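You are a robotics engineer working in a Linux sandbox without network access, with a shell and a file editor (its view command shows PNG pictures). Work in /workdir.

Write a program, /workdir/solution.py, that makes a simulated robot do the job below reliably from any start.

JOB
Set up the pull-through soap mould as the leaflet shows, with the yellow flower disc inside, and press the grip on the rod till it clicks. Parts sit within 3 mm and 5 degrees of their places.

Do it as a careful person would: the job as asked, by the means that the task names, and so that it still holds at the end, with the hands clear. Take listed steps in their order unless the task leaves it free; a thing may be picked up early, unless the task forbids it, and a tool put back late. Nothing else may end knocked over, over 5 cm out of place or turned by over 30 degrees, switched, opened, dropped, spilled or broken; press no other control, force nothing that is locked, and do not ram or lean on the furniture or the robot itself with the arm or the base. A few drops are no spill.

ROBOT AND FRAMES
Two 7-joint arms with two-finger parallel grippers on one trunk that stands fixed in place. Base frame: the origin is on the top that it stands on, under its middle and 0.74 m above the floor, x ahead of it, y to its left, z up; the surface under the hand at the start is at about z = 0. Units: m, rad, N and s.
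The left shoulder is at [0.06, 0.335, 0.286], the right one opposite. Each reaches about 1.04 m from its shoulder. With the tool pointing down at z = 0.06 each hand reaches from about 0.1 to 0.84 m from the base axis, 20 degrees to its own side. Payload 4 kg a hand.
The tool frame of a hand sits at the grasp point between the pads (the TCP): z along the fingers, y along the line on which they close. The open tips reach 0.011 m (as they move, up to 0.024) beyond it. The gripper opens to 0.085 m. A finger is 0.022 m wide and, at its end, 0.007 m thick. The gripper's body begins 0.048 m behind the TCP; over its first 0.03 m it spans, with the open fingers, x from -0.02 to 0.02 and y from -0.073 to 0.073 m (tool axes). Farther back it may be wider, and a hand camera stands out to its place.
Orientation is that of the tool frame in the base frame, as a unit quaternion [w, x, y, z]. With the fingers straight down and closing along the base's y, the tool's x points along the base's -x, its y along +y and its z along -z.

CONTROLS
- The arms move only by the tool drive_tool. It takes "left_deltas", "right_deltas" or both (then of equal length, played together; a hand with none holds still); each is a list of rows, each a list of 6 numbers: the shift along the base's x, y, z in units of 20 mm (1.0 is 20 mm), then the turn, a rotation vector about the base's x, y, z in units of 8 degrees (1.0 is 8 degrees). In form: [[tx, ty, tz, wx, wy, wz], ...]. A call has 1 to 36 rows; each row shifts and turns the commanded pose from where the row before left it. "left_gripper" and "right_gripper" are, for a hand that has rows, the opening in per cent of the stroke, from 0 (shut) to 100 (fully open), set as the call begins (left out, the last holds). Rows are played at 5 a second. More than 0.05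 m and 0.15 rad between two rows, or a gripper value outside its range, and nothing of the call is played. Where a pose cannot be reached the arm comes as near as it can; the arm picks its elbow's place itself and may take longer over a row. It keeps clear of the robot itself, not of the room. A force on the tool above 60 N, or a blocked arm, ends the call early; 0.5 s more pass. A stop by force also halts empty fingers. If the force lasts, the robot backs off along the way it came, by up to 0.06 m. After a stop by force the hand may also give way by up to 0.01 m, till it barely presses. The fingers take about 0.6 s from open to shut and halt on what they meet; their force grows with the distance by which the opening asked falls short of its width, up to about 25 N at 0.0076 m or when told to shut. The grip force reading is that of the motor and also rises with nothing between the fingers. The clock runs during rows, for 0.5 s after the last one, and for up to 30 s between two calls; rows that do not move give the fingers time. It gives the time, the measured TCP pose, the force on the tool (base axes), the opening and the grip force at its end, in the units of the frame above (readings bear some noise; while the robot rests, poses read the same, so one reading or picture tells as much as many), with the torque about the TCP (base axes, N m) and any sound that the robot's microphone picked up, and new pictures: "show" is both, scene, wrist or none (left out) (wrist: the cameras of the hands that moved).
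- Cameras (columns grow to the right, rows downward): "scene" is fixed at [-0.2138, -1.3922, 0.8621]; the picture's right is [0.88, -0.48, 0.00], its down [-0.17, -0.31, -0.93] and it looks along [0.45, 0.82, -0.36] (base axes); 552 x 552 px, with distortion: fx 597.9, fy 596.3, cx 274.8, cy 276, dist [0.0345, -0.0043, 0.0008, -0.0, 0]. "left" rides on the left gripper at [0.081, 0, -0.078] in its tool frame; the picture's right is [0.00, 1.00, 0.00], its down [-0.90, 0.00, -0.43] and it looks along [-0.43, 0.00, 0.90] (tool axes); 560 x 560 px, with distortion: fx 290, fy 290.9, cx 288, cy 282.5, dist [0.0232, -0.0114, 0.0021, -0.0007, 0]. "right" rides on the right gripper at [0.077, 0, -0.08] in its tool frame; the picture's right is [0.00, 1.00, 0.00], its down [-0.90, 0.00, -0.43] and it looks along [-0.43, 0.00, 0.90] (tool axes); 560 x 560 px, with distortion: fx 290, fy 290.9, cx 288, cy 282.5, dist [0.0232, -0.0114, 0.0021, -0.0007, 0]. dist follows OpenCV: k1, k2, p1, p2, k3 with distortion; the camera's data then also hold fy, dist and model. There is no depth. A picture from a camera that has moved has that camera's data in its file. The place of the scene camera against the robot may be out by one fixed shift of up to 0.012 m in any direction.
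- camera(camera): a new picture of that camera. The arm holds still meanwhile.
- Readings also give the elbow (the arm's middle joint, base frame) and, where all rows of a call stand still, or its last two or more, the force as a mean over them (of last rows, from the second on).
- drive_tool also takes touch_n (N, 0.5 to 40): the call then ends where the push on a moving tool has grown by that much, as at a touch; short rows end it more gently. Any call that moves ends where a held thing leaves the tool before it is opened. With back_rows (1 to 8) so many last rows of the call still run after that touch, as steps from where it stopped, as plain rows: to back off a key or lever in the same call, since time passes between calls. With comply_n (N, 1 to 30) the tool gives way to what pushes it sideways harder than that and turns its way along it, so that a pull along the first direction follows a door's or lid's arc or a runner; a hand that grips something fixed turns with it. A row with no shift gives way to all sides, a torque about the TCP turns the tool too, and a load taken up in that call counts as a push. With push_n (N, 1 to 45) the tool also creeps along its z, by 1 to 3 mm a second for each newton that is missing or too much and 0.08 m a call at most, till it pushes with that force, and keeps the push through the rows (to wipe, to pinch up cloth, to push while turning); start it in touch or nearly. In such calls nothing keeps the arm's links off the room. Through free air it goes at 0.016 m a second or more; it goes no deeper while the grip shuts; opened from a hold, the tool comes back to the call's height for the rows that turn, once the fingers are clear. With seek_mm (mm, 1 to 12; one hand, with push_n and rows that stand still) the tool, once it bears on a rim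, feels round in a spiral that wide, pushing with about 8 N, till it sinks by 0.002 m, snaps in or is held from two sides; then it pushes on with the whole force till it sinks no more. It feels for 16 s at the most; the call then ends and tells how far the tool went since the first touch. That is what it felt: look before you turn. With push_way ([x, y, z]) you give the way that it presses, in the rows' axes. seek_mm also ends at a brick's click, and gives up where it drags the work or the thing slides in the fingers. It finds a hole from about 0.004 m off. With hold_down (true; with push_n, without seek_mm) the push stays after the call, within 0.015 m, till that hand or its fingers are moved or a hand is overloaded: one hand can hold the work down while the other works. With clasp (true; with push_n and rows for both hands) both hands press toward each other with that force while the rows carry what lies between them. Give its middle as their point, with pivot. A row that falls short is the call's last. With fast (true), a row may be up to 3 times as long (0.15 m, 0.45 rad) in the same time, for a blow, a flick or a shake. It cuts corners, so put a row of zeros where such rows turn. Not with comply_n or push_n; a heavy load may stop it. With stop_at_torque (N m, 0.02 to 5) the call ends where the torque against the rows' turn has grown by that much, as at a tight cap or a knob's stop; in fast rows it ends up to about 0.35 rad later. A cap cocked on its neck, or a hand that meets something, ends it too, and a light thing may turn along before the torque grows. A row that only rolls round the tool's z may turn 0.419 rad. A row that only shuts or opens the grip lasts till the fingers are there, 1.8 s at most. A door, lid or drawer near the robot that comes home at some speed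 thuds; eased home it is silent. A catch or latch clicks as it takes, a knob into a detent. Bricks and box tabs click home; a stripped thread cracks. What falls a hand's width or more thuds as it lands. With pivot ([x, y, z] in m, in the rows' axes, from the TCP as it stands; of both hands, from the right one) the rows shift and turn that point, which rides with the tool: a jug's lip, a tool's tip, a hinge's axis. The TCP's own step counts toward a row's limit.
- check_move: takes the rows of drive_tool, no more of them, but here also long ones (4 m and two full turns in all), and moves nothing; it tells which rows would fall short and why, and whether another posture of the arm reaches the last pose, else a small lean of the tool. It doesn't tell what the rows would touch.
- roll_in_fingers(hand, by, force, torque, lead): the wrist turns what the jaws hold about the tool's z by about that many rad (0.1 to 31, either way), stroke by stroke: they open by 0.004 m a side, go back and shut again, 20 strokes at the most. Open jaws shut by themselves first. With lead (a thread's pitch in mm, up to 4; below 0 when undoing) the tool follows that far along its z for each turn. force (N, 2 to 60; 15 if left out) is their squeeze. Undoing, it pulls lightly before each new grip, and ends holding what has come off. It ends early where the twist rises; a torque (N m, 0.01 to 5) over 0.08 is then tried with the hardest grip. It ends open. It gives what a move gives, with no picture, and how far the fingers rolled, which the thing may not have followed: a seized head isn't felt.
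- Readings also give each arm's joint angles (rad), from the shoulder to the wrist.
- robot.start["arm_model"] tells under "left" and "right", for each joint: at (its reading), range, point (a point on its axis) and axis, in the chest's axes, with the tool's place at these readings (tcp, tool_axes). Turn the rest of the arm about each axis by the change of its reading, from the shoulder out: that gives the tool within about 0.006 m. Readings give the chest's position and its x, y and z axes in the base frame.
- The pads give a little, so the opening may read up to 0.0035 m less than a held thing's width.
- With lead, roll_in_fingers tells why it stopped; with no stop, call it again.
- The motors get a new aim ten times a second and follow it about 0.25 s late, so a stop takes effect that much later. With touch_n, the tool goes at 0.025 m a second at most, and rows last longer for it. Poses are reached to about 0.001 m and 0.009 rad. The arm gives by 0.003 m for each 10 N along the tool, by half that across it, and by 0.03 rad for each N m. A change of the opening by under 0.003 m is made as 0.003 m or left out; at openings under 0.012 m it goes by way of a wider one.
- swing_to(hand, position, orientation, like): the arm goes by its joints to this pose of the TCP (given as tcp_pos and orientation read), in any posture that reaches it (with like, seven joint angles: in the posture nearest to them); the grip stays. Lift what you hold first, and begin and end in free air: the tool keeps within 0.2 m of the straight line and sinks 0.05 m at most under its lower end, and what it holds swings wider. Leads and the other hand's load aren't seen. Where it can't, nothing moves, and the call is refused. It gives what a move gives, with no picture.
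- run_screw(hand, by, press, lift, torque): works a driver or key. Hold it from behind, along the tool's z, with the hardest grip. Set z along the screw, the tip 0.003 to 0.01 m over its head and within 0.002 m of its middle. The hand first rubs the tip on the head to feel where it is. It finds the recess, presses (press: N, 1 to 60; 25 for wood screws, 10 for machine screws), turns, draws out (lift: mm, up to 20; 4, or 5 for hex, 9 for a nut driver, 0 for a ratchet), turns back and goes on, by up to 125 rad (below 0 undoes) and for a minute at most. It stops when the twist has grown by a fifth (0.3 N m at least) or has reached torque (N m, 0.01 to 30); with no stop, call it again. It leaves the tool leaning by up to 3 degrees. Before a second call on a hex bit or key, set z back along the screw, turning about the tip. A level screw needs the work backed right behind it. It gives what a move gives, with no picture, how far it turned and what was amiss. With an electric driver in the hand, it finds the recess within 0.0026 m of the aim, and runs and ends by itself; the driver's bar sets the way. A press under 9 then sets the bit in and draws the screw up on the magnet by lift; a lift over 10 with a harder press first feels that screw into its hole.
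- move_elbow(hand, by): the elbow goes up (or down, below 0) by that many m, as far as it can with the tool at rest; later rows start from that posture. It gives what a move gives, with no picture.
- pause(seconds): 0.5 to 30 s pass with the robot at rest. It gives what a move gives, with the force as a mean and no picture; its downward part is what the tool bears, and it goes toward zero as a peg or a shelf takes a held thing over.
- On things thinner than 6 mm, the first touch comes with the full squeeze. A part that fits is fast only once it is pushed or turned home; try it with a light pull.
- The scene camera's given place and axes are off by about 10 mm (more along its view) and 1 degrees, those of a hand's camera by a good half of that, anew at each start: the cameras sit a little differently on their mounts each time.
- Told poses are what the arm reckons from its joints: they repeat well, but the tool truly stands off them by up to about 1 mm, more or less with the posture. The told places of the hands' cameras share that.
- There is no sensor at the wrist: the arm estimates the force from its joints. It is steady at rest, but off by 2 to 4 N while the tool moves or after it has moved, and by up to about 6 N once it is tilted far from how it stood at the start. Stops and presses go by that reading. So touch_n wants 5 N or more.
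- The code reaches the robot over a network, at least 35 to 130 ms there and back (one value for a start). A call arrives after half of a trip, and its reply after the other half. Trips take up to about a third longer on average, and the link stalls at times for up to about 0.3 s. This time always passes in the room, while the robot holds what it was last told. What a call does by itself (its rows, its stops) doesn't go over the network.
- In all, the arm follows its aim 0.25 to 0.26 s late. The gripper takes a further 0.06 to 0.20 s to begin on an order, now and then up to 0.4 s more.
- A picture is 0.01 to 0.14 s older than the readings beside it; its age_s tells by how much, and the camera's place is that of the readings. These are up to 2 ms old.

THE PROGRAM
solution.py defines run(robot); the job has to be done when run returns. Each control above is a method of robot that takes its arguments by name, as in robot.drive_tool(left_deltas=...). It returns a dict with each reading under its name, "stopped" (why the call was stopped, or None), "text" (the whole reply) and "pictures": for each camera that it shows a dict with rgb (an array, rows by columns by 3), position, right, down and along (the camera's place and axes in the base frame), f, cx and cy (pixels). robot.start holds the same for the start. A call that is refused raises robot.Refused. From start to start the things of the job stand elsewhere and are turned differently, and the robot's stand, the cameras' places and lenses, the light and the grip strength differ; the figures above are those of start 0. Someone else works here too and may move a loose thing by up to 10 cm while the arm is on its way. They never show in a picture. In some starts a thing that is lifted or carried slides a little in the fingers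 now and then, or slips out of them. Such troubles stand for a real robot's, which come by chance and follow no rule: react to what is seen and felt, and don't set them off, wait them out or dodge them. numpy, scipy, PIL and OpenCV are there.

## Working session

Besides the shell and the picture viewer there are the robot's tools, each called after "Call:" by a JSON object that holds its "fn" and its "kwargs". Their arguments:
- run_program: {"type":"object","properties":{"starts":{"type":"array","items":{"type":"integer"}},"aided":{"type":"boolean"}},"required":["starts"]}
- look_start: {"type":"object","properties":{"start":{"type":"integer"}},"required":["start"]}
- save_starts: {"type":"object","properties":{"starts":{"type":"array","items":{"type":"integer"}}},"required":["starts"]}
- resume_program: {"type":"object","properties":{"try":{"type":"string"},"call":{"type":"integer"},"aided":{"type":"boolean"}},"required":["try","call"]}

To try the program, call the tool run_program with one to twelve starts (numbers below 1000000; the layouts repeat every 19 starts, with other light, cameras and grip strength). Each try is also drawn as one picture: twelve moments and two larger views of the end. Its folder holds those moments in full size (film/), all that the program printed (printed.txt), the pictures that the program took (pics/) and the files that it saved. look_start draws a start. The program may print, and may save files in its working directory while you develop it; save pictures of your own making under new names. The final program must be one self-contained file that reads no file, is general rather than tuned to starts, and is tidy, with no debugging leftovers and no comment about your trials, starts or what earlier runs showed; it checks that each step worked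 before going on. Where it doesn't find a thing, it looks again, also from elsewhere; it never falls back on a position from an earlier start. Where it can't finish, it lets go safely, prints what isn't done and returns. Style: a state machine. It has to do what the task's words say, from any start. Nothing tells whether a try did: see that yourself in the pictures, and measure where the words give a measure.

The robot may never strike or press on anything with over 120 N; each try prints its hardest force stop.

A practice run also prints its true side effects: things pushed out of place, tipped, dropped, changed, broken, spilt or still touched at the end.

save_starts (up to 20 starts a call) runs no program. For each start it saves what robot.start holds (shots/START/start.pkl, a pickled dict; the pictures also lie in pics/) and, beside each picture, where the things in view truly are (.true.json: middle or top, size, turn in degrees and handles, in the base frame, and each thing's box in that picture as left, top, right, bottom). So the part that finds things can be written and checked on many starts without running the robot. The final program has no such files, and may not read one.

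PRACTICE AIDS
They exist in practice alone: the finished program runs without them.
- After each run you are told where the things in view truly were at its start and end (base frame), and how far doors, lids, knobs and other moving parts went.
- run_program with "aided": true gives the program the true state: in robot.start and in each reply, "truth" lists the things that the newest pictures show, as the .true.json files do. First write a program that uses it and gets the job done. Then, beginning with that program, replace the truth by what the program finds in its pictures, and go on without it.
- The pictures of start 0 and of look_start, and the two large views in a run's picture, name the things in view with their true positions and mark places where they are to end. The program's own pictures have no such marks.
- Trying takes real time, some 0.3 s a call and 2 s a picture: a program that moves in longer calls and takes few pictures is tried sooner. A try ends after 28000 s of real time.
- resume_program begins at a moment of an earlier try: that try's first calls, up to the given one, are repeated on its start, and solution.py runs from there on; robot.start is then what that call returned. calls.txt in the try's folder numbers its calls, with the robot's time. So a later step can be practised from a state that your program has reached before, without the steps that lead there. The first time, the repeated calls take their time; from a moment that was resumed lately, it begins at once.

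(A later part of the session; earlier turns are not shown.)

```bash
cd /workdir && cat src/c_fit.py src/d_find.py
```

```text
# ----------------------------------------------------------------------------
# Pictures, and fitting shapes to their edges
# ----------------------------------------------------------------------------

def hidden(eye, points, screens, bodies=()):
    """Which points lie behind one of the screens (blocks) or bodies."""
    rays, distance = unit(points - eye), np.linalg.norm(points - eye, axis=1)
    covered = np.zeros(len(points), bool)

    def passing(middle, radius):
        gap = norm(middle - eye)
        return np.flatnonzero(rays @ (middle - eye) >= (np.sqrt(gap ** 2 - radius ** 2) if gap > radius else -gap))

    for block in screens:
        near = passing(block.frame[:3, 3], norm(block.half) + MM)
        if len(near):
            entry = box_entry(apply(block.inward, eye), rays[near] @ block.frame[:3, :3], block.half + MM / 2)
            covered[near] |= entry < distance[near]
    for body in bodies:
        near = passing(body.middle, np.hypot(body.shape.radius, body.shape.height / 2))
        if len(near):
            entry = body.shape.hit(apply(inverse(body.pose), eye), rays[near] @ body.pose[:3, :3])
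            covered[near] |= entry < distance[near] - MM
    return covered


class Lens:
    """What a camera's data leave out: how it truly sits on its mount, and its colour cast."""

    def __init__(self):
        self.mount, self.cast = np.eye(4), np.zeros(2)


class View:
    """A hand camera's picture; screens are the blocks that hide things in it."""

    def __init__(self, picture, lens, screens):
        self.image = picture["rgb"].astype(np.float32)
        axes = np.stack([picture[k] for k in ("right", "down", "along")], axis=1)
        self.told = pose(picture["position"], Rotation.from_matrix(axes).as_matrix())
        self.matrix = np.array([[picture["f"], 0, picture["cx"]], [0, picture["fy"], picture["cy"]], [0, 0, 1]])
        self.distortion = np.array(picture["dist"], float)
        self.lens, self.screens, self.shift = lens, screens, np.zeros(3)
        logs = np.log(cv2.GaussianBlur(self.image, (0, 0), 0.8) + 8)
        self.tint, self.brightness = logs[..., ::2] - logs[..., 1:2], logs.mean(axis=2)
        self.grid = np.mgrid[2:self.image.shape[0]:4, 2:self.image.shape[1]:4][::-1].reshape(2, -1).T
        self.likenesses = {}

    @property
    def pose(self):
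        return shifted(self.told @ self.lens.mount, self.shift)

    def project(self, points):
        """Pixels of points; those far outside the field of view land outside the picture."""
        local = apply(inverse(self.pose), points)
        x, y = np.moveaxis(np.clip(local[..., :2] / np.maximum(local[..., 2:], 1e-6), -1.6, 1.6), -1, 0)
        k1, k2, p1, p2, k3 = self.distortion
        r = x * x + y * y
        gain = 1 + np.minimum(r, 2.5) * (k1 + np.minimum(r, 2.5) * (k2 + np.minimum(r, 2.5) * k3))
        bent = np.stack([x * gain + 2 * p1 * x * y + p2 * (r + 2 * x * x),
                         y * gain + p1 * (r + 2 * y * y) + 2 * p2 * x * y], axis=-1)
        return bent * np.diag(self.matrix)[:2] + self.matrix[:2, 2]

    def rays(self, pixels):
        flat = cv2.undistortPoints(np.array(pixels, float).reshape(-1, 1, 2), self.matrix, self.distortion)[:, 0]
        return unit(np.c_[flat, np.ones(len(flat))]) @ self.pose[:3, :3].T

    def within(self, pixels, margin=0):
        return ((pixels >= margin) & (pixels <= np.array(self.image.shape[1::-1]) - 1 - margin)).all(axis=-1)

    def hidden(self, points, others=()):
        return hidden(self.pose[:3, 3], points, self.screens, others)

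    def likeness(self, name):
        """How much each pixel has the thing's colour, from 0 to 1."""
        if name not in self.likenesses:
            a, b, width, (darkest, brightest) = (np.array(v, np.float32) for v in COLOURS[name])
            offset = self.tint - (self.lens.cast + a).astype(np.float32)
            share = np.clip(offset @ (b - a) / ((b - a) @ (b - a)), 0, 1)
            square = ((offset - share[..., None] * (b - a)) ** 2).sum(axis=2) / (width ** 2 + 2 * np.exp(-2 * self.brightness))
            beyond = np.maximum(np.maximum(darkest - self.brightness, self.brightness - brightest), 0) / 0.15
            self.likenesses[name] = np.minimum(1.3 * np.exp(-(square + beyond ** 2) / 2), 1)
        return self.likenesses[name]

    def votes(self, name, others=()):
        """How much each pixel speaks for the thing (1) or against it (-1); 0 where the bench is hidden."""
        eye, rays = self.pose[:3, 3], self.rays(self.grid)
        bench = eye + rays * ((0.012 - eye[2]) / np.minimum(rays[:, 2], -0.1))[:, None]
        seen = (rays[:, 2] < -0.1) & ~self.hidden(bench, others)
        seen = cv2.resize(seen.reshape(-1, len(np.unique(self.grid[:, 0]))).astype(np.float32), self.image.shape[1::-1])
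        seen[[0, -1]] = seen[:, [0, -1]] = 0
        return (2 * self.likeness(name) - 1) * seen

    def balance(self):
        """Take the camera's colour cast from the kit's board, if enough of it shows."""
        green = np.mean(COLOURS["board"][:2], axis=0)
        below = self.grid[self.rays(self.grid)[:, 2] < -0.8]
        tints, cast = self.tint[below[:, 1], below[:, 0]] - green, np.zeros(2)
        for width in (0.15, 0.08, 0.05):
            near = np.linalg.norm(tints - cast, axis=1) < width
            if near.sum() < 300:
                return
            cast = np.median(tints[near], axis=0)
        self.lens.cast = cast


def sample(image, pixels):
    flat = pixels.reshape(len(pixels), -1, 2).astype(np.float32)
    values = cv2.remap(image, flat, None, cv2.INTER_LINEAR, borderMode=cv2.BORDER_REPLICATE)
    return values.reshape(pixels.shape[:-1] + image.shape[2:])


class Body:
    """A shape at a pose, with a prior: where it is expected, and how surely along and about which axes."""

    def __init__(self, name, where, spread=(30, 30, 30), swing_spread=(30, 30, 30), axes=None):
        self.name, self.shape, self.pose = name, SHAPES[name], where.copy()
        self.support, self.seen = 0.0, 0
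        self.expect(spread, swing_spread, axes)

    def expect(self, spread, swing_spread, axes=None):
        """Take the present pose as the expected one, give or take so many mm and degrees."""
        axes = np.eye(3) if axes is None else axes
        self.expected = self.pose.copy()
        self.certainty = np.zeros((6, 6))
        self.certainty[:3, :3] = axes / (np.array(spread) * MM) ** 2 @ axes.T
        self.certainty[3:, 3:] = axes / np.radians(swing_spread) ** 2 @ axes.T
        return self

    @property
    def place(self):
        return self.pose[:3, 3]

    @property
    def axis(self):
        return self.pose[:3, 2]

    @property
    def tilt(self):
        return angle(self.axis, UP)

    @property
    def middle(self):
        return self.at(self.shape.height / 2)

    @property
    def lowest(self):
        return apply(self.pose, self.shape.skin)[:, 2].min()

    @property
    def evidence(self):
        """How much the edges that were found outweigh those that were missed."""
        return self.seen * (self.support - 0.25)

    def at(self, height):
        return self.place + height * self.axis

    def edges(self, view, others=(), pitch=3.0):
        """The visible edge points, their pixels and normals, and the pixels that they move per m."""
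        eye = view.pose[:3, 3]
        distance = norm(self.middle - eye)
        if not view.within(view.project(apply(self.pose, self.shape.skin))).any():
            return None
        points, tangents = self.shape.edges(apply(inverse(self.pose), eye), pitch * distance / view.matrix[0, 0])
        points, tangents = apply(self.pose, points), tangents @ self.pose[:3, :3].T
        moved = view.project(points + 1e-4 * np.vstack([np.zeros(3), np.eye(3)])[:, None])
        pixels, slopes = moved[0], (moved[1:] - moved[0]) / 1e-4
        along = np.einsum("nk,knj->nj", tangents, slopes)
        normals = unit(along)[:, ::-1] * [1, -1]
        keep = view.within(pixels, 4) & (np.linalg.norm(along, axis=1) * distance > 0.15 * view.matrix[0, 0])
        keep[keep] = ~view.hidden(points[keep], [b for b in others if b.name != self.name])
        if keep.sum() < 8:
            return None
        return points[keep], pixels[keep], normals[keep], np.einsum("nj,knj->nk", normals, slopes)[keep]

    def match(self, view, pixels, normals, reach):
        """Along each normal, the offset in pixels of the picture's matching edge, and its weight from 0 to 1.

        An edge has to show the body's colour on the sides where the body lies, unless it is shiny.
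        With a long reach, all points first vote on a common shift.
        """
        steps = np.arange(-reach - 2, reach + 2.01, 0.5)
        line = pixels[:, None] + normals[:, None] * steps[:, None]
        aside = (normals[:, ::-1] * [1, -1])[:, None, None] * np.array([-1.2, 0, 1.2])[:, None]
        colours = sample(view.image, line[:, :, None] + aside).mean(axis=2)
        slope = np.linalg.norm(colours[:, 4:-2] - colours[:, 2:-4], axis=2) / (25 + colours.mean(axis=(1, 2)))[:, None]
        before, here, after = slope[:, :-2], slope[:, 1:-1], slope[:, 2:]
        steps = steps[4:-4]

        like = sample(view.likeness(self.name), line)
        rays = view.rays(np.vstack([pixels - 1.5 * normals, pixels + 1.5 * normals])) @ self.pose[:3, :3]
        inside = np.isfinite(self.shape.hit(apply(inverse(self.pose), view.pose[:3, 3]), rays)).reshape(2, -1, 1)
        like = np.stack([np.maximum(like[:, :-8], like[:, 1:-7]), np.maximum(like[:, 8:], like[:, 7:-1])])
        agreement = 0.8 if self.name in SHINY else np.where(inside, 0.3 + 0.7 * like, 1 - 0.7 * like).prod(axis=0)
        clear = np.where((here >= before) & (here > after), np.clip((here - 0.015) / 0.07, 0, 1), 0) * agreement

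        common = np.zeros(len(pixels))
        if reach > 3:
            shifts = np.mgrid[-reach:reach + 1, -reach:reach + 1].reshape(2, -1).T
            shifts = shifts[np.linalg.norm(shifts, axis=1) <= reach]
            blurred = cv2.blur(cv2.dilate(clear, np.ones((1, 3))), (3, 1))
            columns = np.round(2 * (normals @ shifts.T + reach)).astype(int)
            votes = np.take_along_axis(blurred, columns, axis=1).sum(axis=0)
            common = normals @ shifts[np.argmax(votes * (1 - 0.2 * np.linalg.norm(shifts, axis=1) / reach))]
        window = min(reach, 3)
        merit = clear * (0.15 + here) * np.exp(-((steps - common[:, None]) / window) ** 2)
        best = np.arange(len(pixels)), merit.argmax(axis=1)
        bend = np.minimum(before[best] - 2 * here[best] + after[best], -1e-9)
        offset = steps[best[1]] + np.clip(0.25 * (before[best] - after[best]) / bend, -0.25, 0.25)
        return offset, clear[best] / (1 + ((offset - common) / (0.35 * window)) ** 2)


def fit(bodies, views, reaches=(5, 3, 2, 2), others=(), lenses=(), play=0.0):
    """Move the bodies till their edges lie on those of the views.

    The mounts of the given lenses are corrected along with them, and each view
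    may shift by about play (m). Each body's support becomes the share of its
    visible edges that was found.
    """
    first_view, first_mount = 6 * len(bodies), 6 * len(bodies) + 3 * len(views)
    size = first_mount + 6 * len(lenses)
    for reach in reaches:
        matrix, vector = np.zeros((size, size)), np.zeros(size)

        def prior(first, certainty, error):
            span = slice(first, first + len(error))
            matrix[span, span] += certainty
            vector[span] += certainty @ error

        for i, body in enumerate(bodies):
            prior(6 * i, body.certainty, np.r_[body.expected[:3, 3] - body.place,
                                               rotation_vector(body.expected[:3, :3] @ body.pose[:3, :3].T)])
            found = [np.zeros(0)]
            for j, view in enumerate(views):
                edges = body.edges(view, [*bodies, *others], 3 if reach <= 3 else 4.5)
                if edges is None:
                    continue
                points, pixels, normals, slopes = edges
                offset, weight = body.match(view, pixels, normals, reach)
                found.append(weight)
                weight = weight * weight.mean()
                columns = [np.arange(6) + 6 * i, np.arange(3) + first_view + 3 * j]
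                blocks = [slopes, np.cross(points - body.place, slopes), -slopes]
                if view.lens in lenses:
                    camera = view.pose
                    columns.append(np.arange(6) + first_mount + 6 * lenses.index(view.lens))
                    blocks += [-slopes @ camera[:3, :3], -np.cross(points - camera[:3, 3], slopes) @ camera[:3, :3]]
                columns, jacobian = np.concatenate(columns), np.hstack(blocks)
                matrix[np.ix_(columns, columns)] += jacobian.T * weight @ jacobian
                vector[columns] += jacobian.T @ (weight * offset)
            found = np.concatenate(found)
            body.support, body.seen = found.sum() / max(len(found), 20), len(found)
        for j, view in enumerate(views):
            prior(first_view + 3 * j, np.eye(3) / max(play, 1e-6) ** 2, -view.shift)
        for k, lens in enumerate(lenses):
            prior(first_mount + 6 * k, np.diag(1 / np.repeat([6 * MM, 0.012], 3) ** 2),
                  -np.r_[lens.mount[:3, 3], rotation_vector(lens.mount[:3, :3])])
        step = np.linalg.solve(matrix, vector)
        for i, body in enumerate(bodies):
            body.pose = pose(body.place + step[6 * i:6 * i + 3], rotation(step[6 * i + 3:6 * i + 6]) @ body.pose[:3, :3])
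        for j, view in enumerate(views):
            view.shift = view.shift + step[first_view + 3 * j:][:3]
        for k, lens in enumerate(lenses):
            change = step[first_mount + 6 * k:][:6]
            lens.mount = lens.mount @ pose(change[:3], rotation(change[3:]))
    for view in views:
        view.shift = np.zeros(3)


def fit_among(body, trials, views, others):
    """Fit the body from whichever of the trial poses agrees best with the views; the first is the likeliest."""
    rivals = [copy.copy(body) for _ in trials]
    for rival, where in zip(rivals, trials):
        rival.pose = rival.expected = where
    first = rivals[0]
    for reaches, kept in (((6, 3), 3), ((4, 3, 2, 2), 1)):
        for rival in rivals:
            fit([rival], views, reaches, others, play=MM)
        rivals = sorted(rivals, key=lambda rival: -rival.evidence - 0.01 * rival.seen * (rival is first))[:kept]
    vars(body).update(vars(rivals[0]))


# ----------------------------------------------------------------------------
# Finding things
# ----------------------------------------------------------------------------

BENCH = ((0.04, 0.66), (-0.44, 0.68))
FOUND = 0.3         # the share of a thing's edges that has to show
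# The tilts, in degrees, at which each thing can come to rest.
RESTS = {"cap": (0, 90, 180), "rod": (90,), "disc": (0, 20, 135, 180), "pipe": (0, 90), "collar": (0, 20, 90, 180),
         "spout": (0, 63, 180), "grip": (0, 82, 180)}


class Outline:
    """Tells how much of a thing's colour its outline takes in, less the other colours, at poses near a first one."""

    def __init__(self, body, views, votes, margin):
        self.shape, self.sights = body.shape, []
        for view, image in zip(views, votes):
            eye = view.pose[:3, 3]
            scale = view.matrix[0, 0] / norm(body.middle - eye)
            pixels = view.project(apply(body.pose, body.shape.skin))
            low = np.maximum(pixels.min(axis=0) - margin * scale, 0)
            high = np.minimum(pixels.max(axis=0) + margin * scale, image.shape[::-1])
            if (high - low).min() > 5:
                step = np.sqrt((high - low).prod() / (5000 if body.name in ("rod", "board", "leaflet") else 700))
                grid = np.mgrid[low[0]:high[0]:step, low[1]:high[1]:step].reshape(2, -1).T
                weights = sample(image, grid[:, None])[:, 0] * (step / scale) ** 2
                if weights.any():
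                    self.sights.append((eye, view.rays(grid[weights != 0]), weights[weights != 0]))

    def area(self, where):
        return sum(weights[np.isfinite(self.shape.hit(apply(inverse(where), eye), rays @ where[:3, :3]))].sum()
                   for eye, rays, weights in self.sights)

    def settle(self, body, step):
        """Slide and turn the body to the best pose, by first steps of so many m; gives the area."""
        middle, first = body.middle, body.pose
        arm = max(body.shape.radius, body.shape.height / 2)
        count = 2 if body.shape.plate is None and not round(body.tilt) % 180 else 3

        def placed(x):
            turn = rotation(UP * x[2:].sum() / arm)
            return pose(middle + [*x[:2], 0], turn) @ shifted(first, -middle)

        best = minimize(lambda x: -self.area(placed(x)), np.zeros(count), method="Nelder-Mead", options={
            "initial_simplex": step * np.eye(count + 1, count, -1), "xatol": step / 8, "fatol": np.inf, "maxfev": 60})
        body.pose = placed(best.x)
        return -best.fun


def find_sheet(name, views):
    """The board or the leaflet, or None."""
    slope = about("y", LEAFLET_SLOPE * (name == "leaflet"))
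    body = Body(name, pose((0.4, 0.1, 0), slope))
    outline = Outline(body, views, [view.votes(name) for view in views], 1.0)
    body.pose = max((pose(p, slope) for p in np.mgrid[0.2:0.7:0.1, -0.2:0.5:0.1, 0:1].reshape(3, -1).T), key=outline.area)
    if max(outline.settle(body, step) for step in (0.04, 0.01)) < 0.02:
        return None
    fit([body.expect((30, 30, 0.1), (0.01, 0.01, 5))], views, (12, 6, 3), play=0.008)
    return body


def attitudes(name):
    """The ways in which a thing may stand or lie, in groups that look alike."""
    if name == "foot":
        return [[about("z", yaw) for yaw in range(0, 90, 10)]]
    step = {"rod": 5, "pipe": 12}.get(name, 30)
    return [[about("z", yaw) @ about("y", tilt) for yaw in range(0, 360 if tilt % 180 else 1, step)]
            for tilt in RESTS.get(name, (0,))]


def guesses(name, views, votes, levels):
    """A few poses for each way of resting on the given levels at which the thing's colour fills its shape."""
    shape, thin = SHAPES[name], name == "rod"
    pitch = 0.003 if thin else 0.005
    grid = np.mgrid[slice(*BENCH[0], pitch), slice(*BENCH[1], pitch), 0:1].reshape(3, -1).T
    points = np.unique((shape.surface(0.012, 6, 0.003) - UP * shape.height / 2).round(3), axis=0)
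    narrow, wide = ([cv2.dilate(image, np.ones((size, size))) for image in votes] for size in (3, 5 if thin else 15))

    def tally(images, places):
        chunks = np.array_split(places, len(places) // 30000 + 1)
        return np.concatenate([sum(sample(image, view.project(chunk)).mean(axis=1) for image, view in zip(images, views))
                               for chunk in chunks])

    found = []
    for group in attitudes(name):
        resting = -((shape.skin - UP * shape.height / 2) @ group[0].T)[:, 2].min() + 0.004 * (name == "foot")
        middles = np.vstack([grid + UP * (resting + level) for level in levels])
        strength = tally(wide, middles[:, None])
        likely = np.argsort(-strength)[:900 if len(group) < 40 else 500]
        middles = middles[likely[strength[likely] > 0]]
        if not len(middles):
            continue
        scores = np.array([tally(narrow, middles[:, None] + points @ axes.T) for axes in group])
        for _ in range(4 if thin else 2):
            turn, place = np.unravel_index(scores.argmax(), scores.shape)
            if scores[turn, place] < -0.4 * len(views):
                break
            found.append(Body(name, pose(middles[place] - group[turn][:, 2] * shape.height / 2, group[turn])))
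            near = np.linalg.norm(middles - middles[place], axis=1) < max(0.02, shape.height / 4)
            alike = np.array([axes[:, 2] @ group[turn][:, 2] > 0.5 for axes in group])
            scores[np.ix_(alike, near)] = -np.inf
    return found


def best_views(body, views, count):
    """The views that show most of the body."""
    points = apply(body.pose, body.shape.skin[::5])

    def merit(view):
        shown = view.within(view.project(points), 5) & ~view.hidden(points)
        return shown.mean() / norm(view.pose[:3, 3] - body.middle) ** 0.5

    return sorted(views, key=merit, reverse=True)[:count]


def sketches(name, views, others=(), levels=(0, BOARD_TOP)):
    """The likeliest poses of a thing by its colour and outline alone, best first."""
    votes = [view.votes(name, others) for view in views]
    bodies = guesses(name, views, votes, levels + (0.027,) * (name == "rod"))
    areas = [Outline(body, views, votes, 0.012).settle(body, 0.003 if name == "rod" else 0.006) for body in bodies]
    return [bodies[i] for i in np.argsort(areas)[::-1][:6] if areas[i] >= min(max(areas) / 2, max(areas) - 0.001)]


def find(name, views, others, fixed):
    """The thing as the views show it, on the bench and outside the fixed obstacles; or None."""
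    trials = sketches(name, views, others)
    for body in trials:
        fit([body.expect((12, 12, 5), (15, 15, 15))], best_views(body, views, 4), (7, 5, 3, 2, 2), others, play=MM)
    possible = [body for body in trials if body.lowest > -0.003 and all(block.distance(body.middle) > 0 for block in fixed)]
    return max((body for body in possible if body.support > FOUND and body.evidence > 8), default=None,
               key=lambda body: body.evidence * (1.3 if body.tilt < 30 else 1))
```

```bash
cd /workdir && cat src/e_plan.py src/f_hand.py
```

```text
# ----------------------------------------------------------------------------
# Obstacles and paths
# ----------------------------------------------------------------------------

class Block:
    """A box as an obstacle; extra is clearance that it asks for beyond the usual."""

    def __init__(self, frame, half, extra=0.0):
        self.frame, self.inward, self.half, self.extra = frame, inverse(frame), np.array(half), extra

    @classmethod
    def between(cls, low, high, frame=np.eye(4), extra=0.0):
        low, high = np.array(low), np.array(high)
        return cls(frame @ pose((low + high) / 2), (high - low) / 2, extra)

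    def distance(self, points):
        over = np.abs(apply(self.inward, points)) - self.half
        return np.linalg.norm(np.maximum(over, 0), axis=-1) + np.minimum(over.max(axis=-1), 0) - self.extra


class Drum:
    """A cylinder along the z of its frame as an obstacle."""

    def __init__(self, frame, radius, low, high, extra=0.0):
        self.inward = inverse(frame @ pose(UP * (low + high) / 2))
        self.radius, self.half, self.extra = radius, (high - low) / 2, extra

    def distance(self, points):
        local = apply(self.inward, points)
        out, over = np.hypot(local[..., 0], local[..., 1]) - self.radius, np.abs(local[..., 2]) - self.half
        return np.hypot(np.maximum(out, 0), np.maximum(over, 0)) + np.minimum(np.maximum(out, over), 0) - self.extra


class Balls:
    """An arm's links as an obstacle."""

    def __init__(self, centres, radii):
        self.centres, self.radii = centres, radii

    def distance(self, points):
        square = (points ** 2).sum(axis=-1)[..., None] - 2 * points @ self.centres.T + (self.centres ** 2).sum(axis=-1)
        return (np.sqrt(np.maximum(square, 0)) - self.radii).min(axis=-1)


def solids(body, extra=0.0):
    """A body as obstacles."""
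    shape = body.shape
    drums = [Drum(body.pose, r * MM, low * MM, high * MM, extra)
             for r, low, high in DRUMS.get(body.name, [(shape.radius / MM, 0, shape.height / MM)])]
    return drums if shape.plate is None else drums + [Block.between(*shape.plate, body.pose, extra)]


def hand_points(opening, pitch):
    """Points on the hand's surface in the tool frame."""
    return np.vstack([box_points(frame, half, pitch * (1 if half.min() < 0.012 else 1.6))
                      for frame, half in hand_boxes(opening)])


def clearance(obstacles, tools, points):
    """For each tool pose, the least distance of its points from the obstacles."""
    placed = points @ tools[:, :3, :3].transpose(0, 2, 1) + tools[:, None, :3, 3]
    middle = (points.min(axis=0) + points.max(axis=0)) / 2
    bound = np.linalg.norm(points - middle, axis=1).max()
    middles = tools[:, :3, :3] @ middle + tools[:, :3, 3]
    least = np.full(len(tools), 0.05)
    for obstacle in obstacles:
        near = obstacle.distance(middles) < bound + 0.05
        if near.any():
            least[near] = np.minimum(least[near], obstacle.distance(placed[near]).min(axis=1))
    return least


class Space:
    """Tells how much room one arm has, with its hand and load, among given obstacles."""

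    def __init__(self, kinematics, obstacles, points):
        self.kinematics, self.obstacles, self.points = kinematics, obstacles, points
        self.pedestal = pedestal(kinematics)

    def links_room(self, q):
        tools, centres, radii = self.kinematics.links(q)
        room = np.min([(o.distance(centres) - radii).min(axis=1) for o in self.obstacles], axis=0)
        room = np.minimum(room, (self.pedestal.distance(centres[:, 12:]) - radii[12:]).min(axis=1))
        hand = np.concatenate([tools[:, None, :3, 3] + tools[:, None, :3, :3] @ p
                               for p in ([0, 0, -0.02], [0.06, 0, -0.1], [0, 0, -0.1])], axis=1)
        fold = np.linalg.norm(hand[:, :, None] - centres[:, None, :7], axis=3).min(axis=(1, 2)) - 0.11
        return np.minimum(room, fold), tools

    def hand_room(self, tools):
        return clearance(self.obstacles + [self.pedestal], tools, self.points)

    def room(self, q):
        room, tools = self.links_room(q)
        return np.minimum(room, self.hand_room(tools))

    def options(self, runs, penalty=0.0):
        """The ways in which the arm can follow one of the runs of tool poses, best first."""
        kinematics = self.kinematics
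        hand_room = np.full(len(runs), np.inf)
        for step in reversed(range(runs.shape[1])):
            free = hand_room > MM
            hand_room[free] = np.minimum(hand_room[free], self.hand_room(runs[free, step]))
        free = np.flatnonzero(hand_room > MM)
        q, index, swivel = kinematics.solve(runs[free, 0])
        if not len(q):
            return []
        index = free[index]
        first = q = kinematics.follow(q, runs[index, 0])[0]
        good, slack, room = np.ones(len(q), bool), np.full(len(q), 0.4), np.full(len(q), 0.04)
        for step in range(runs.shape[1]):
            q, reached = kinematics.follow(q, runs[index, step], 3)
            good &= reached
            slack, room = np.minimum(slack, kinematics.slack(q)), np.minimum(room, self.links_room(q)[0])
        cost = ((penalty + 100 * np.maximum(0.015 - hand_room, 0))[index]
                + 40 * (0.04 - room) + 5 * (0.4 - slack) + np.abs(swivel) / 80)
        good &= (slack > 0.1) & (room > 0.01)
        return [Option(cost[i], index[i], first[i]) for i in np.argsort(cost) if good[i]]

    def path(self, start, options):
        """One of the best options, and postures that lead to it by free straight lines in joint space; or None.

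        Trees grow from both ends. With time they take in worse options, and pass closer to the obstacles.
        """
        options = options[:10] + options[10:40:3] + options[40:400:12]
        ends = np.array([start] + [option.posture for option in options])
        room_at_ends, margin = self.room(ends), 0.02

        def free_part(a, b):
            line = np.linspace(a, b, int(effort(b - a) / 0.025) + 2)
            needed = np.minimum(margin, (room_at_ends - 0.002 + 0.08 * effort(line[:, None] - ends)).min(axis=1))
            for first in range(1, len(line), 12):
                blocked = np.flatnonzero(self.room(line[first:first + 12]) < needed[first:first + 12])
                if len(blocked):
                    return line[1:first + blocked[0] - 1], False
            return line[1:], True

        def grow(tree, aim):
            route = tree[effort(np.array([route[-1] for route in tree]) - aim).argmin()]
            line, whole = free_part(route[-1], aim)
            for q in line[::-8][::-1]:
                route = route + [q]
                tree.append(route)
            return route, whole

        outward, inward, waiting = [[start]], [], list(options)
        for step in range(600):
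            margin = max(0.02 - step / 15000, 0.008)
            while waiting and waiting[0].cost < options[0].cost + 1 + (step / 60) ** 2:
                option = waiting.pop(0)
                inward.append([option, option.posture])
                if free_part(start, option.posture)[1]:
                    return option, [start, option.posture]
            tree, other = (inward, outward) if step % 2 else (outward, inward)
            near = grow(tree, self.beside(tree[RANDOM.integers(len(tree))][-1]))[0]
            far, met = grow(other, near[-1])
            if met:
                (option, *back), route = (near, far) if step % 2 else (far, near)
                route, short = route[1:] + back[-2::-1], [start]
                while route:
                    reach = next(k for k in reversed(range(len(route))) if not k or free_part(short[-1], route[k])[1])
                    short, route = short + [route[reach]], route[reach + 1:]
                return option, short
        return None

    def beside(self, q):
        """A random posture near this one: with the joints moved anyhow, or with the tool mainly shifted up and back."""
        tool = self.kinematics.forward(q[None])[0][0]
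        if RANDOM.random() < 0.3:
            q = q + RANDOM.normal(0, 0.1, 7) / JOINT_WEIGHT
        else:
            goal = shifted(tool, RANDOM.normal(0.04 * (UP - tool[:3, 2]), 0.07))
            q = self.kinematics.follow(q[None] + RANDOM.normal(0, 0.15, 7), goal[None], 2)[0][0]
        return np.clip(q, *self.kinematics.limits.T + [[0.08], [-0.08]])


Option = collections.namedtuple("Option", "cost index posture")
RANDOM = np.random.default_rng(0)
JOINT_WEIGHT = np.array([0.35, 0.45, 0.3, 0.4, 0.25, 0.3, 0.1])
DRUMS = {"foot": [(42.3, 0, 38)], "rod": [(8, 0, 4), (3, 0, 186)],
         "spout": [(10, 0, 14), (15, 14, 20), (21, 20, 28), (28, 28, 47)],
         **{name: [(21.5, 0, 3), (7.5, 0, 17)] for name in ("disc", "star", "wheel")}}


def effort(change):
    """About how far a change of the joint angles moves the arm, in m."""
    return np.abs(change) @ JOINT_WEIGHT


def columns(options):
    """The options' costs, indices and postures as arrays."""
    return (np.array(column) for column in zip(*options))


def pedestal(kinematics):
    return Drum(pose(kinematics.shoulder * [1, 1, 0]), 0.048, 0, 0.3)


def standing_things(leaflet):
    """The robot's mast and the leaflet's stand; leaflet is the sheet's frame at the middle of its lower edge."""
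    return [Block.between((-0.12, -0.045, 0), (0.08, 0.045, 0.14)),
            Block.between((-0.03, -0.03, 0), (0.03, 0.03, 0.85), pose((0, 0, 0.1), about("y", -11)), extra=0.005),
            Block.between((-0.006, -0.22, 0), (0.2, 0.22, 0.335), leaflet)]


def room(leaflet):
    """The bench, the shelf above it and the furniture around it."""
    shelf = leaflet[0, 3] - 0.045
    return [Block.between((-2, -2, -1), (2, 2, 0)),
            Block.between((shelf, -2, 0.6), (2, 2, 2)),
            Block.between((shelf, -2, 0.48), (2, -0.38, 2)),
            Block.between((shelf, 0.62, 0.48), (2, 2, 2)),
            Block.between((shelf + 0.22, -2, 0), (2, 2, 2)),
            Block.between((-2, -2, 0), (-0.35, 2, 2)),
            Block.between((-2, 0.71, 0), (2, 2, 2)),
            Block.between((-2, -2, 0), (2, -0.46, 0.22))]


def fixtures(board):
    """The kit's board, with the rod's cradle and the ring on it; board is the frame under the board's middle."""
    return [Block.between((-0.13, -0.29, -0.1), (0.13, 0.29, BOARD_TOP), board),
            Drum(board @ pose((-0.02, -0.22, 0)), 0.0185, 0, 0.025, 0.002),
            *(Block(board @ pose((0.094, y, 0.018)), (0.015, 0.006, 0.018), 0.002) for y in (-0.11, -0.246))]


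# ----------------------------------------------------------------------------
# One arm
# ----------------------------------------------------------------------------

TOUCHED, LET_GO = "as much as was asked", "left the tool"
GIVE = 0.0002       # how far the arm gives sideways, in m for each N
HARDEST = 45        # the hardest press, in N


class Trouble(Exception):
    """A step did not go as planned."""


class Refusal(Trouble):
    """The robot refused a call, and nothing moved."""


class Missing(Trouble):
    """A thing is not where it was thought to be."""

    def __init__(self, name, why):
        super().__init__(f"the {name} {why}")
        self.name = name


def lined_up(body, place, axis):
    """The body's pose at this place and along this axis, turned as little as can be."""
    return pose(place, swing(body.axis, axis) @ body.pose[:3, :3])


class Hand:
    """An arm with its gripper, its camera and its load; readings is shared by both arms."""

    def __init__(self, robot, readings, side):
        self.robot, self.readings, self.side = robot, readings, side
        self.outward = 1 if side == "left" else -1
        self.kinematics = Kinematics(robot.start, side)
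        self.lens = Lens()
        self.load, self.grasp, self.way_out = None, None, []
        self.clicks = 0

    def reading(self, name):
        return np.array(self.readings[f"{self.side}_{name}"], float)

    @property
    def pose(self):
        return pose(self.reading("tcp_pos"), Rotation.from_quat(np.roll(self.reading("orientation"), -1)).as_matrix())

    @property
    def posture(self):
        return self.reading("joint angles")

    @property
    def opening(self):
        return float(self.reading("opening"))

    def boxes(self):
        """The hand as blocks in the base frame."""
        tool = self.pose
        return [Block(tool @ frame, half) for frame, half in hand_boxes(self.opening)]

    def limbs(self):
        """The arm as blocks in the base frame."""
        tool, points, _ = (a[0] for a in self.kinematics.forward(self.posture[None]))
        joints = [self.kinematics.shoulder * [1, 1, 0], points[1], points[3], points[5], apply(tool, -0.145 * UP)]
        return [Block(pose((a + b) / 2, swing(UP, unit(b - a))), (0.048, 0.048, norm(b - a) / 2 + end))
                for a, b, end in zip(joints, joints[1:], (0, 0.05, 0.05, 0))]

    def bulk(self, postures):
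        """The arm and its hand in these postures as obstacles."""
        tools, centres, radii = self.kinematics.links(postures)
        return [Balls(centres.reshape(-1, 3), np.tile(radii, len(postures)))] + [
            Block.between((-0.055, -0.075, -0.17), (0.1, 0.075, 0.025), tool) for tool in tools]

    def points(self, opening=None, pitch=0.02):
        """Points on the hand and its load in the tool frame."""
        points = hand_points(self.opening if opening is None else opening, pitch)
        return np.vstack([points, apply(self.grasp, self.load.shape.skin)]) if self.load else points

    def bringing(self, where):
        """The tool pose that puts the load there."""
        return where @ inverse(self.grasp)

    def call(self, control, **arguments):
        """Use a control; gives why it was stopped, unless that or a lost load is a Trouble."""
        try:
            reply = getattr(self.robot, control)(**arguments)
        except self.robot.Refused as refusal:
            raise Refusal(f"{control} was refused: {refusal}") from None
        self.readings.update(reply)
        self.clicks += any(sound in str(reply.get("heard")) for sound in ("click", "snap"))
        stopped = reply["stopped"] or ""
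        if self.load:
            self.load.pose = self.pose @ self.grasp
            if self.opening < 0.0025 or LET_GO in stopped:
                body, self.load = self.load, None
                raise Missing(body.name, "slipped out of the fingers")
        if stopped and LET_GO not in stopped and TOUCHED not in stopped:
            raise Trouble(f"the {self.side} arm {stopped}")
        return stopped

    def picture(self):
        self.call("camera", camera=self.side)
        return self.readings["pictures"][self.side]

    def rows(self, rows, **options):
        return self.call("drive_tool", **{f"{self.side}_deltas": np.asarray(rows, float).tolist()}, **options)

    def drive(self, goal, pace=0.01, **options):
        """Go straight to the goal by so many m a row; tells whether a touch ended the move."""
        for _ in range(3):
            tool = self.pose
            shift, turn = goal[:3, 3] - tool[:3, 3], rotation_vector(goal[:3, :3] @ tool[:3, :3].T)
            count = min(int(max(norm(shift) / pace, norm(turn) / 0.06)) + 1, 36)
            stopped = self.rows([np.r_[shift / 0.02, np.degrees(turn) / 8] / count] * count, **options)
            if LET_GO not in stopped:
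                break
        return TOUCHED in stopped

    def lower(self, guide, heights, axis):
        """Take the load down through these heights on the guide's axis, putting its lower end right at each."""
        for step, height in enumerate(heights):
            goal = self.bringing(lined_up(self.load, guide.at(height), axis))
            if self.drive(shifted(self.pose, guide.at(height) - self.load.place) if step else goal, touch_n=10):
                raise Trouble(f"the {self.load.name} caught on its way down")

    def set_fingers(self, opening):
        self.rows(np.zeros((2, 6)), **{f"{self.side}_gripper": float(np.clip(100 * opening / STROKE, 0, 100))})

    def push(self, level, least):
        """Press down step by step: till a click, or till the hand rests at this level with at least so many N.

        Under load the arm bows sideways. Each step makes up for that, and the load is taken off the way it came.
        """
        start, idle, clicks = self.pose[:3, 3], self.reading("force"), self.clicks
        place, aim, force = start, start, np.zeros(3)
        while self.clicks == clicks and force[2] < HARDEST and place[2] > level - 0.005 and aim[2] > level - 0.025:
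            step = np.r_[(start - place + GIVE * force)[:2], -0.0015]
            self.rows([np.r_[step / 0.02, 0, 0, 0]])
            sunk = place[2] - self.pose[2, 3]
            place, aim, force = self.pose[:3, 3], aim + step, self.reading("force") - idle
            print("   step", np.round(1000 * (place - [*start[:2], level]), 1), np.round(1000 * (aim - place), 1), force.round(1), self.opening)
            if force[2] > least and sunk < 0.0006 and place[2] < level + 0.0015:
                break
        self.drive(shifted(self.pose, place - aim))
        print("   eased", np.round(1000 * (self.pose[:3, 3] - [*start[:2], level]), 1), (self.reading("force") - idle).round(1))

    def withdraw(self):
        """Go back out of the work the way that was noted on entering it."""
        while self.way_out:
            self.drive(self.way_out.pop())

    def swing(self, q, splits=4):
        """Go to this posture by the joints, in halves if the robot will not do it at once."""
        tool = self.kinematics.forward(q[None])[0][0]
        orientation = np.roll(Rotation.from_matrix(tool[:3, :3]).as_quat(), 1)
        try:
            for _ in range(2):
                if not self.call("swing_to", hand=self.side, position=tool[:3, 3].tolist(),
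                                 orientation=orientation.tolist(), like=q.tolist()):
                    return
        except Refusal:
            if not splits:
                raise
            self.swing((self.posture + q) / 2, splits - 1)
            self.swing(q, splits - 1)

    def swing_along(self, path):
        """Go through the postures, in pieces short enough for the tool to run nearly straight."""
        for start, goal in zip(path, path[1:]):
            places = self.kinematics.forward(np.linspace(start, goal, 9))[0][:, :3, 3]
            bow = np.linalg.norm(places - np.linspace(places[0], places[-1], 9), axis=1).max()
            for q in np.linspace(start, goal, int(np.sqrt(bow / 0.045)) + 2)[1:]:
                self.swing(q)
```

```bash
cd /workdir && cat src/g_cell.py
```

```text
# ----------------------------------------------------------------------------
# The workplace
# ----------------------------------------------------------------------------

# Viewpoints of the left hand over the board, mirrored for the right: azimuth, slant, distance, and aim from its middle.
SURVEY = ((180, 22, 0.41, 0.02, 0.17), (270, 26, 0.38, 0, 0.2), (0, 22, 0.37, -0.08, 0.13), (60, 45, 0.4, -0.04, 0.03))
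THINGS = ("foot", "cap", "spout", "disc", "star", "wheel", "pipe", "collar", "grip", "rod")


def eye_at(target, distance, azimuth, slant):
    return target + distance * about("z", azimuth) @ about("y", slant) @ UP


def camera_on(target, distance, azimuth, slant, roll=0):
    """The tool pose whose camera looks at the target from this azimuth, so many degrees off the vertical."""
    axes = leaning(azimuth, slant - angle(CAMERA_VIEW, UP)) @ rotation(CAMERA_VIEW * np.radians(roll))
    return pose(eye_at(target, distance, azimuth, slant) - axes @ CAMERA_PLACE, axes)


def resting(body):
    """Expect the body to stand level on the bench or the board, if it seems to."""
    seen = body.pose
    for level in (0, BOARD_TOP):
        if body.tilt < 1.5 and abs(body.place[2] - level) < 0.004 and body.name != "foot":
            body.pose = pose([*body.place[:2], level], swing(body.axis, UP) @ seen[:3, :3])
            body.expect((30, 30, 0.15), (0.2, 0.2, 30)).pose = seen
            return body
    return body.expect((30, 30, 30), (30, 30, 30))


class Cell:
    """The two arms, and what is known of the things around them."""

    def __init__(self, robot):
        readings = dict(robot.start)
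        self.robot = robot
        self.hands = [Hand(robot, readings, side) for side in SIDES]
        self.things, self.lost, self.last_seen = {}, list(THINGS), {}
        self.board = self.leaflet = None
        self.doubt = 0

    def other(self, hand):
        return self.hands[hand is self.hands[0]]

    def screens(self, hands):
        return [block for hand in hands for block in hand.boxes() + hand.limbs()] + (
            standing_things(self.leaflet.pose) if self.leaflet else [])

    def view(self, hand, picture):
        eye = np.array(picture["position"])
        return View(picture, hand.lens, [block for block in self.screens(self.hands) if block.distance(eye) > 0.025])

    def look(self, hand):
        return self.view(hand, hand.picture())

    def obstacles(self, hand, without=(), other_arm=True, margin=0.003):
        found = room(self.leaflet.pose) + standing_things(self.leaflet.pose) + fixtures(self.board.pose)
        if self.lost:
            found.append(Block.between((0.1, -0.4, 0), (0.7, 0.7, np.clip(hand.pose[2, 3] - 0.06, 0, 0.14))))
        for body in self.things.values():
            if body is not hand.load and body not in without:
                found += solids(body, margin * (3 if body.name == "rod" else 1))
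        other = self.other(hand)
        found.append(pedestal(other.kinematics))
        return found + (other.bulk(other.posture[None]) if other_arm else [])

    def space(self, hand):
        return Space(hand.kinematics, self.obstacles(hand), hand.points())

    def travel(self, hand, options):
        """Take the hand to the start of the best run that a path leads to, and give the option taken."""
        refused = []
        for _ in range(4 if options else 0):
            ranked = [option._replace(cost=option.cost + effort(option.posture - hand.posture) * (1 if hand.load else 0.4)
                                      + sum(4 * np.exp(-5 * effort(option.posture - q)) for q in refused)
                                      + (len(refused) + self.doubt) * RANDOM.random()) for option in options]
            way = self.space(hand).path(hand.posture, sorted(ranked, key=lambda option: option.cost))
            if way is None:
                break
            try:
                hand.swing_along(way[1])
                return way[0]
            except Refusal:
                refused.append(way[0].posture)
        raise Trouble(f"there is no free way for the {hand.side} arm")

    def standings(self, hand, poses, penalty=0.0, avoid=()):
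        """The arm's options for standing at one of these poses in free air."""
        space, poses = Space(hand.kinematics, self.obstacles(hand) + list(avoid), hand.points()), np.array(poses)
        return space.options(poses[:, None], penalty + np.where(space.hand_room(poses) < 0.018, 10, 0))

    def rise(self, hand):
        """Take the hand straight up from among the things, as far as there is room."""
        hand.withdraw()
        space, q, goal = self.space(hand), hand.posture[None], hand.pose
        least = min(space.room(q)[0] - MM, 0.015)
        while goal[2, 3] < 0.2:
            q, reached = hand.kinematics.follow(q, shifted(goal, 0.02 * UP)[None])
            if not reached[0] or hand.kinematics.slack(q)[0] < 0.08 or space.room(q)[0] < least:
                break
            goal = shifted(goal, 0.02 * UP)
        hand.drive(goal, pace=0.02)

    def park(self, hand):
        """Take the hand and its elbow out to their own side, clear of the work."""
        def aside(q):
            elbow = hand.kinematics.forward(q[None])[1][0, 3]
            return hand.outward * (elbow - hand.kinematics.shoulder)[1] > -0.04

        place = np.array([0.27, 0.1 + 0.41 * hand.outward, 0.28])
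        hand.withdraw()
        if norm(hand.pose[:3, 3] - place) > 0.06 or not aside(hand.posture):
            poses = [pose(place + UP * up, leaning(azimuth, 0)) for azimuth in range(0, 360, 30) for up in (0, 0.04)]
            self.travel(hand, [option for option in self.standings(hand, poses) if aside(option.posture)])

    def make_room(self, hand):
        """Park the other hand, and this one first if it is in the way."""
        try:
            self.park(self.other(hand))
        except Trouble:
            self.park(hand)
            self.park(self.other(hand))

    def look_from(self, hand, target, azimuth, slant, distance):
        """A view of the target from about there."""
        changes = list(itertools.product((0, -15, 15, -30, 30), (0, 0.03, 0.06)))
        poses = [camera_on(target, distance + more, azimuth + turn, slant) for turn, more in changes]
        self.travel(hand, self.standings(hand, poses, np.array([abs(turn) / 20 + 30 * more for turn, more in changes])))
        return self.look(hand)

    def look_around(self, hand, bodies, points, slants, avoid=()):
        """Two clear views of these points on the bodies, from sides at about a right angle."""
        target = (points.min(axis=0) + points.max(axis=0)) / 2
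        nearest = max(0.2, 2.3 * np.linalg.norm(points - target, axis=1).max())
        screens = self.screens([self.other(hand)])
        others = [body for body in self.things.values() if body not in bodies]
        stands = list(itertools.product((nearest, nearest + 0.05), range(0, 360, 15), slants))
        penalties = [8 * hidden(eye_at(target, *stand), points, screens, others).mean() + 8 * stand[0]
                     + 2 * max(-heading(stand[1])[1] * hand.outward, 0) for stand in stands]
        rolls = (0, -60, 60, 180)
        poses = [camera_on(target, *stand, roll) for stand in stands for roll in rolls]
        options = self.standings(hand, poses, np.repeat(penalties, len(rolls)), avoid)[:600]
        if not options:
            raise Trouble(f"the {hand.side} hand has no place to look from")
        costs, indices, postures = columns(options)
        azimuths = np.radians([stands[index // len(rolls)][1] for index in indices])
        alike = 6 * np.cos(azimuths[:, None] - azimuths) ** 2
        extra, views = (costs + alike + 0.4 * effort(postures[:, None] - postures)).min(axis=1), []
        for _ in range(2):
            chosen = self.travel(hand, [option._replace(cost=cost) for option, cost in zip(options, costs + extra)])
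            extra = alike[np.argmax(indices == chosen.index)]
            views.append(self.look(hand))
        return views

    def find_sheets(self):
        """Draw the hands back from the shelf, and find the board and the leaflet; turn the hands till they show."""
        views = [self.view(hand, self.robot.start["pictures"][hand.side]) for hand in self.hands]
        for hand, view in zip(self.hands, views):
            view.balance()
            hand.drive(shifted(hand.pose, [-0.05, 0, 0]), pace=0.02)
        for turn in (40, 40, -120, 0):
            self.board, self.leaflet = (find_sheet(name, views) for name in ("board", "leaflet"))
            if self.board and self.leaflet:
                return True
            for hand in self.hands:
                hand.drive(hand.pose @ pose(axes=about("z", turn)))
                views.append(self.look(hand))
        return False

    def survey(self):
        """Views of the whole board from both hands."""
        views = []
        self.park(self.hands[1])
        for hand in self.hands:
            for azimuth, slant, distance, x, y in SURVEY:
                with contextlib.suppress(Trouble):
                    views.append(self.look_from(hand, self.board.place + [x, y * hand.outward, 0],
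                                                azimuth * hand.outward, slant, distance))
            self.park(hand)
        return views

    def calibrate(self, views):
        """Find the things in the views, and with their help how the cameras sit on the hands."""
        lenses = [hand.lens for hand in self.hands]
        marks = [next((body.expect((15, 15, 3), (3, 3, 10)) for body in sketches(name, views, levels=(BOARD_TOP,))
                       if body.tilt < 1), None) for name in ("foot", "cap", "star", "wheel")]
        fit([body for body in marks if body], views, (15, 12, 8, 5, 4, 3), lenses=lenses, play=MM)
        for name in THINGS:
            body = find(name, views, list(self.things.values()), standing_things(self.leaflet.pose))
            if body:
                self.things[name] = resting(body)
                self.lost.remove(name)
        fit(list(self.things.values()), views, (5, 4, 3, 2, 2), lenses=lenses, play=MM / 2)
        fit([self.board], views, (8, 5, 3), self.things.values(), play=MM)

    def review(self, views, names):
        """Forget those of the named things that the views should show, but do not."""
        for name in [name for name in names if name in self.things]:
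            body = copy.copy(self.things[name])
            fit([body.expect((2, 2, 1), (1, 1, 1))], views, (5, 3, 2), self.things.values())
            if body.seen > 60 and body.support < 0.2:
                self.forget(name)

    def forget(self, name):
        """Put a thing on the list of those to be looked for."""
        if name in self.things:
            self.last_seen[name] = self.things.pop(name).middle
        if name not in self.lost:
            self.lost.append(name)

    def look_for(self, name):
        """Look where a thing was last seen, and then over the bench part by part; gives the views."""
        near = [self.last_seen[name][:2]] if name in self.last_seen else []
        views = []
        for aim in near + [(0.42, 0.45), (0.4, -0.25), (0.25, 0.25), (0.22, -0.05), (0.42, 0.1)]:
            hand = min(self.hands, key=lambda hand: (hand.load is not None, (0.1 - aim[1]) * hand.outward))
            self.make_room(hand)
            for azimuth in np.array([180, 270 * hand.outward, 0]) + 35 * self.doubt:
                with contextlib.suppress(Trouble):
                    views.append(self.look_from(hand, np.array([*aim, 0]), azimuth, 22, 0.33))
            body = find(name, views[-6:], list(self.things.values()), standing_things(self.leaflet.pose))
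            if body:
                self.things[name] = body
                break
        return views
```

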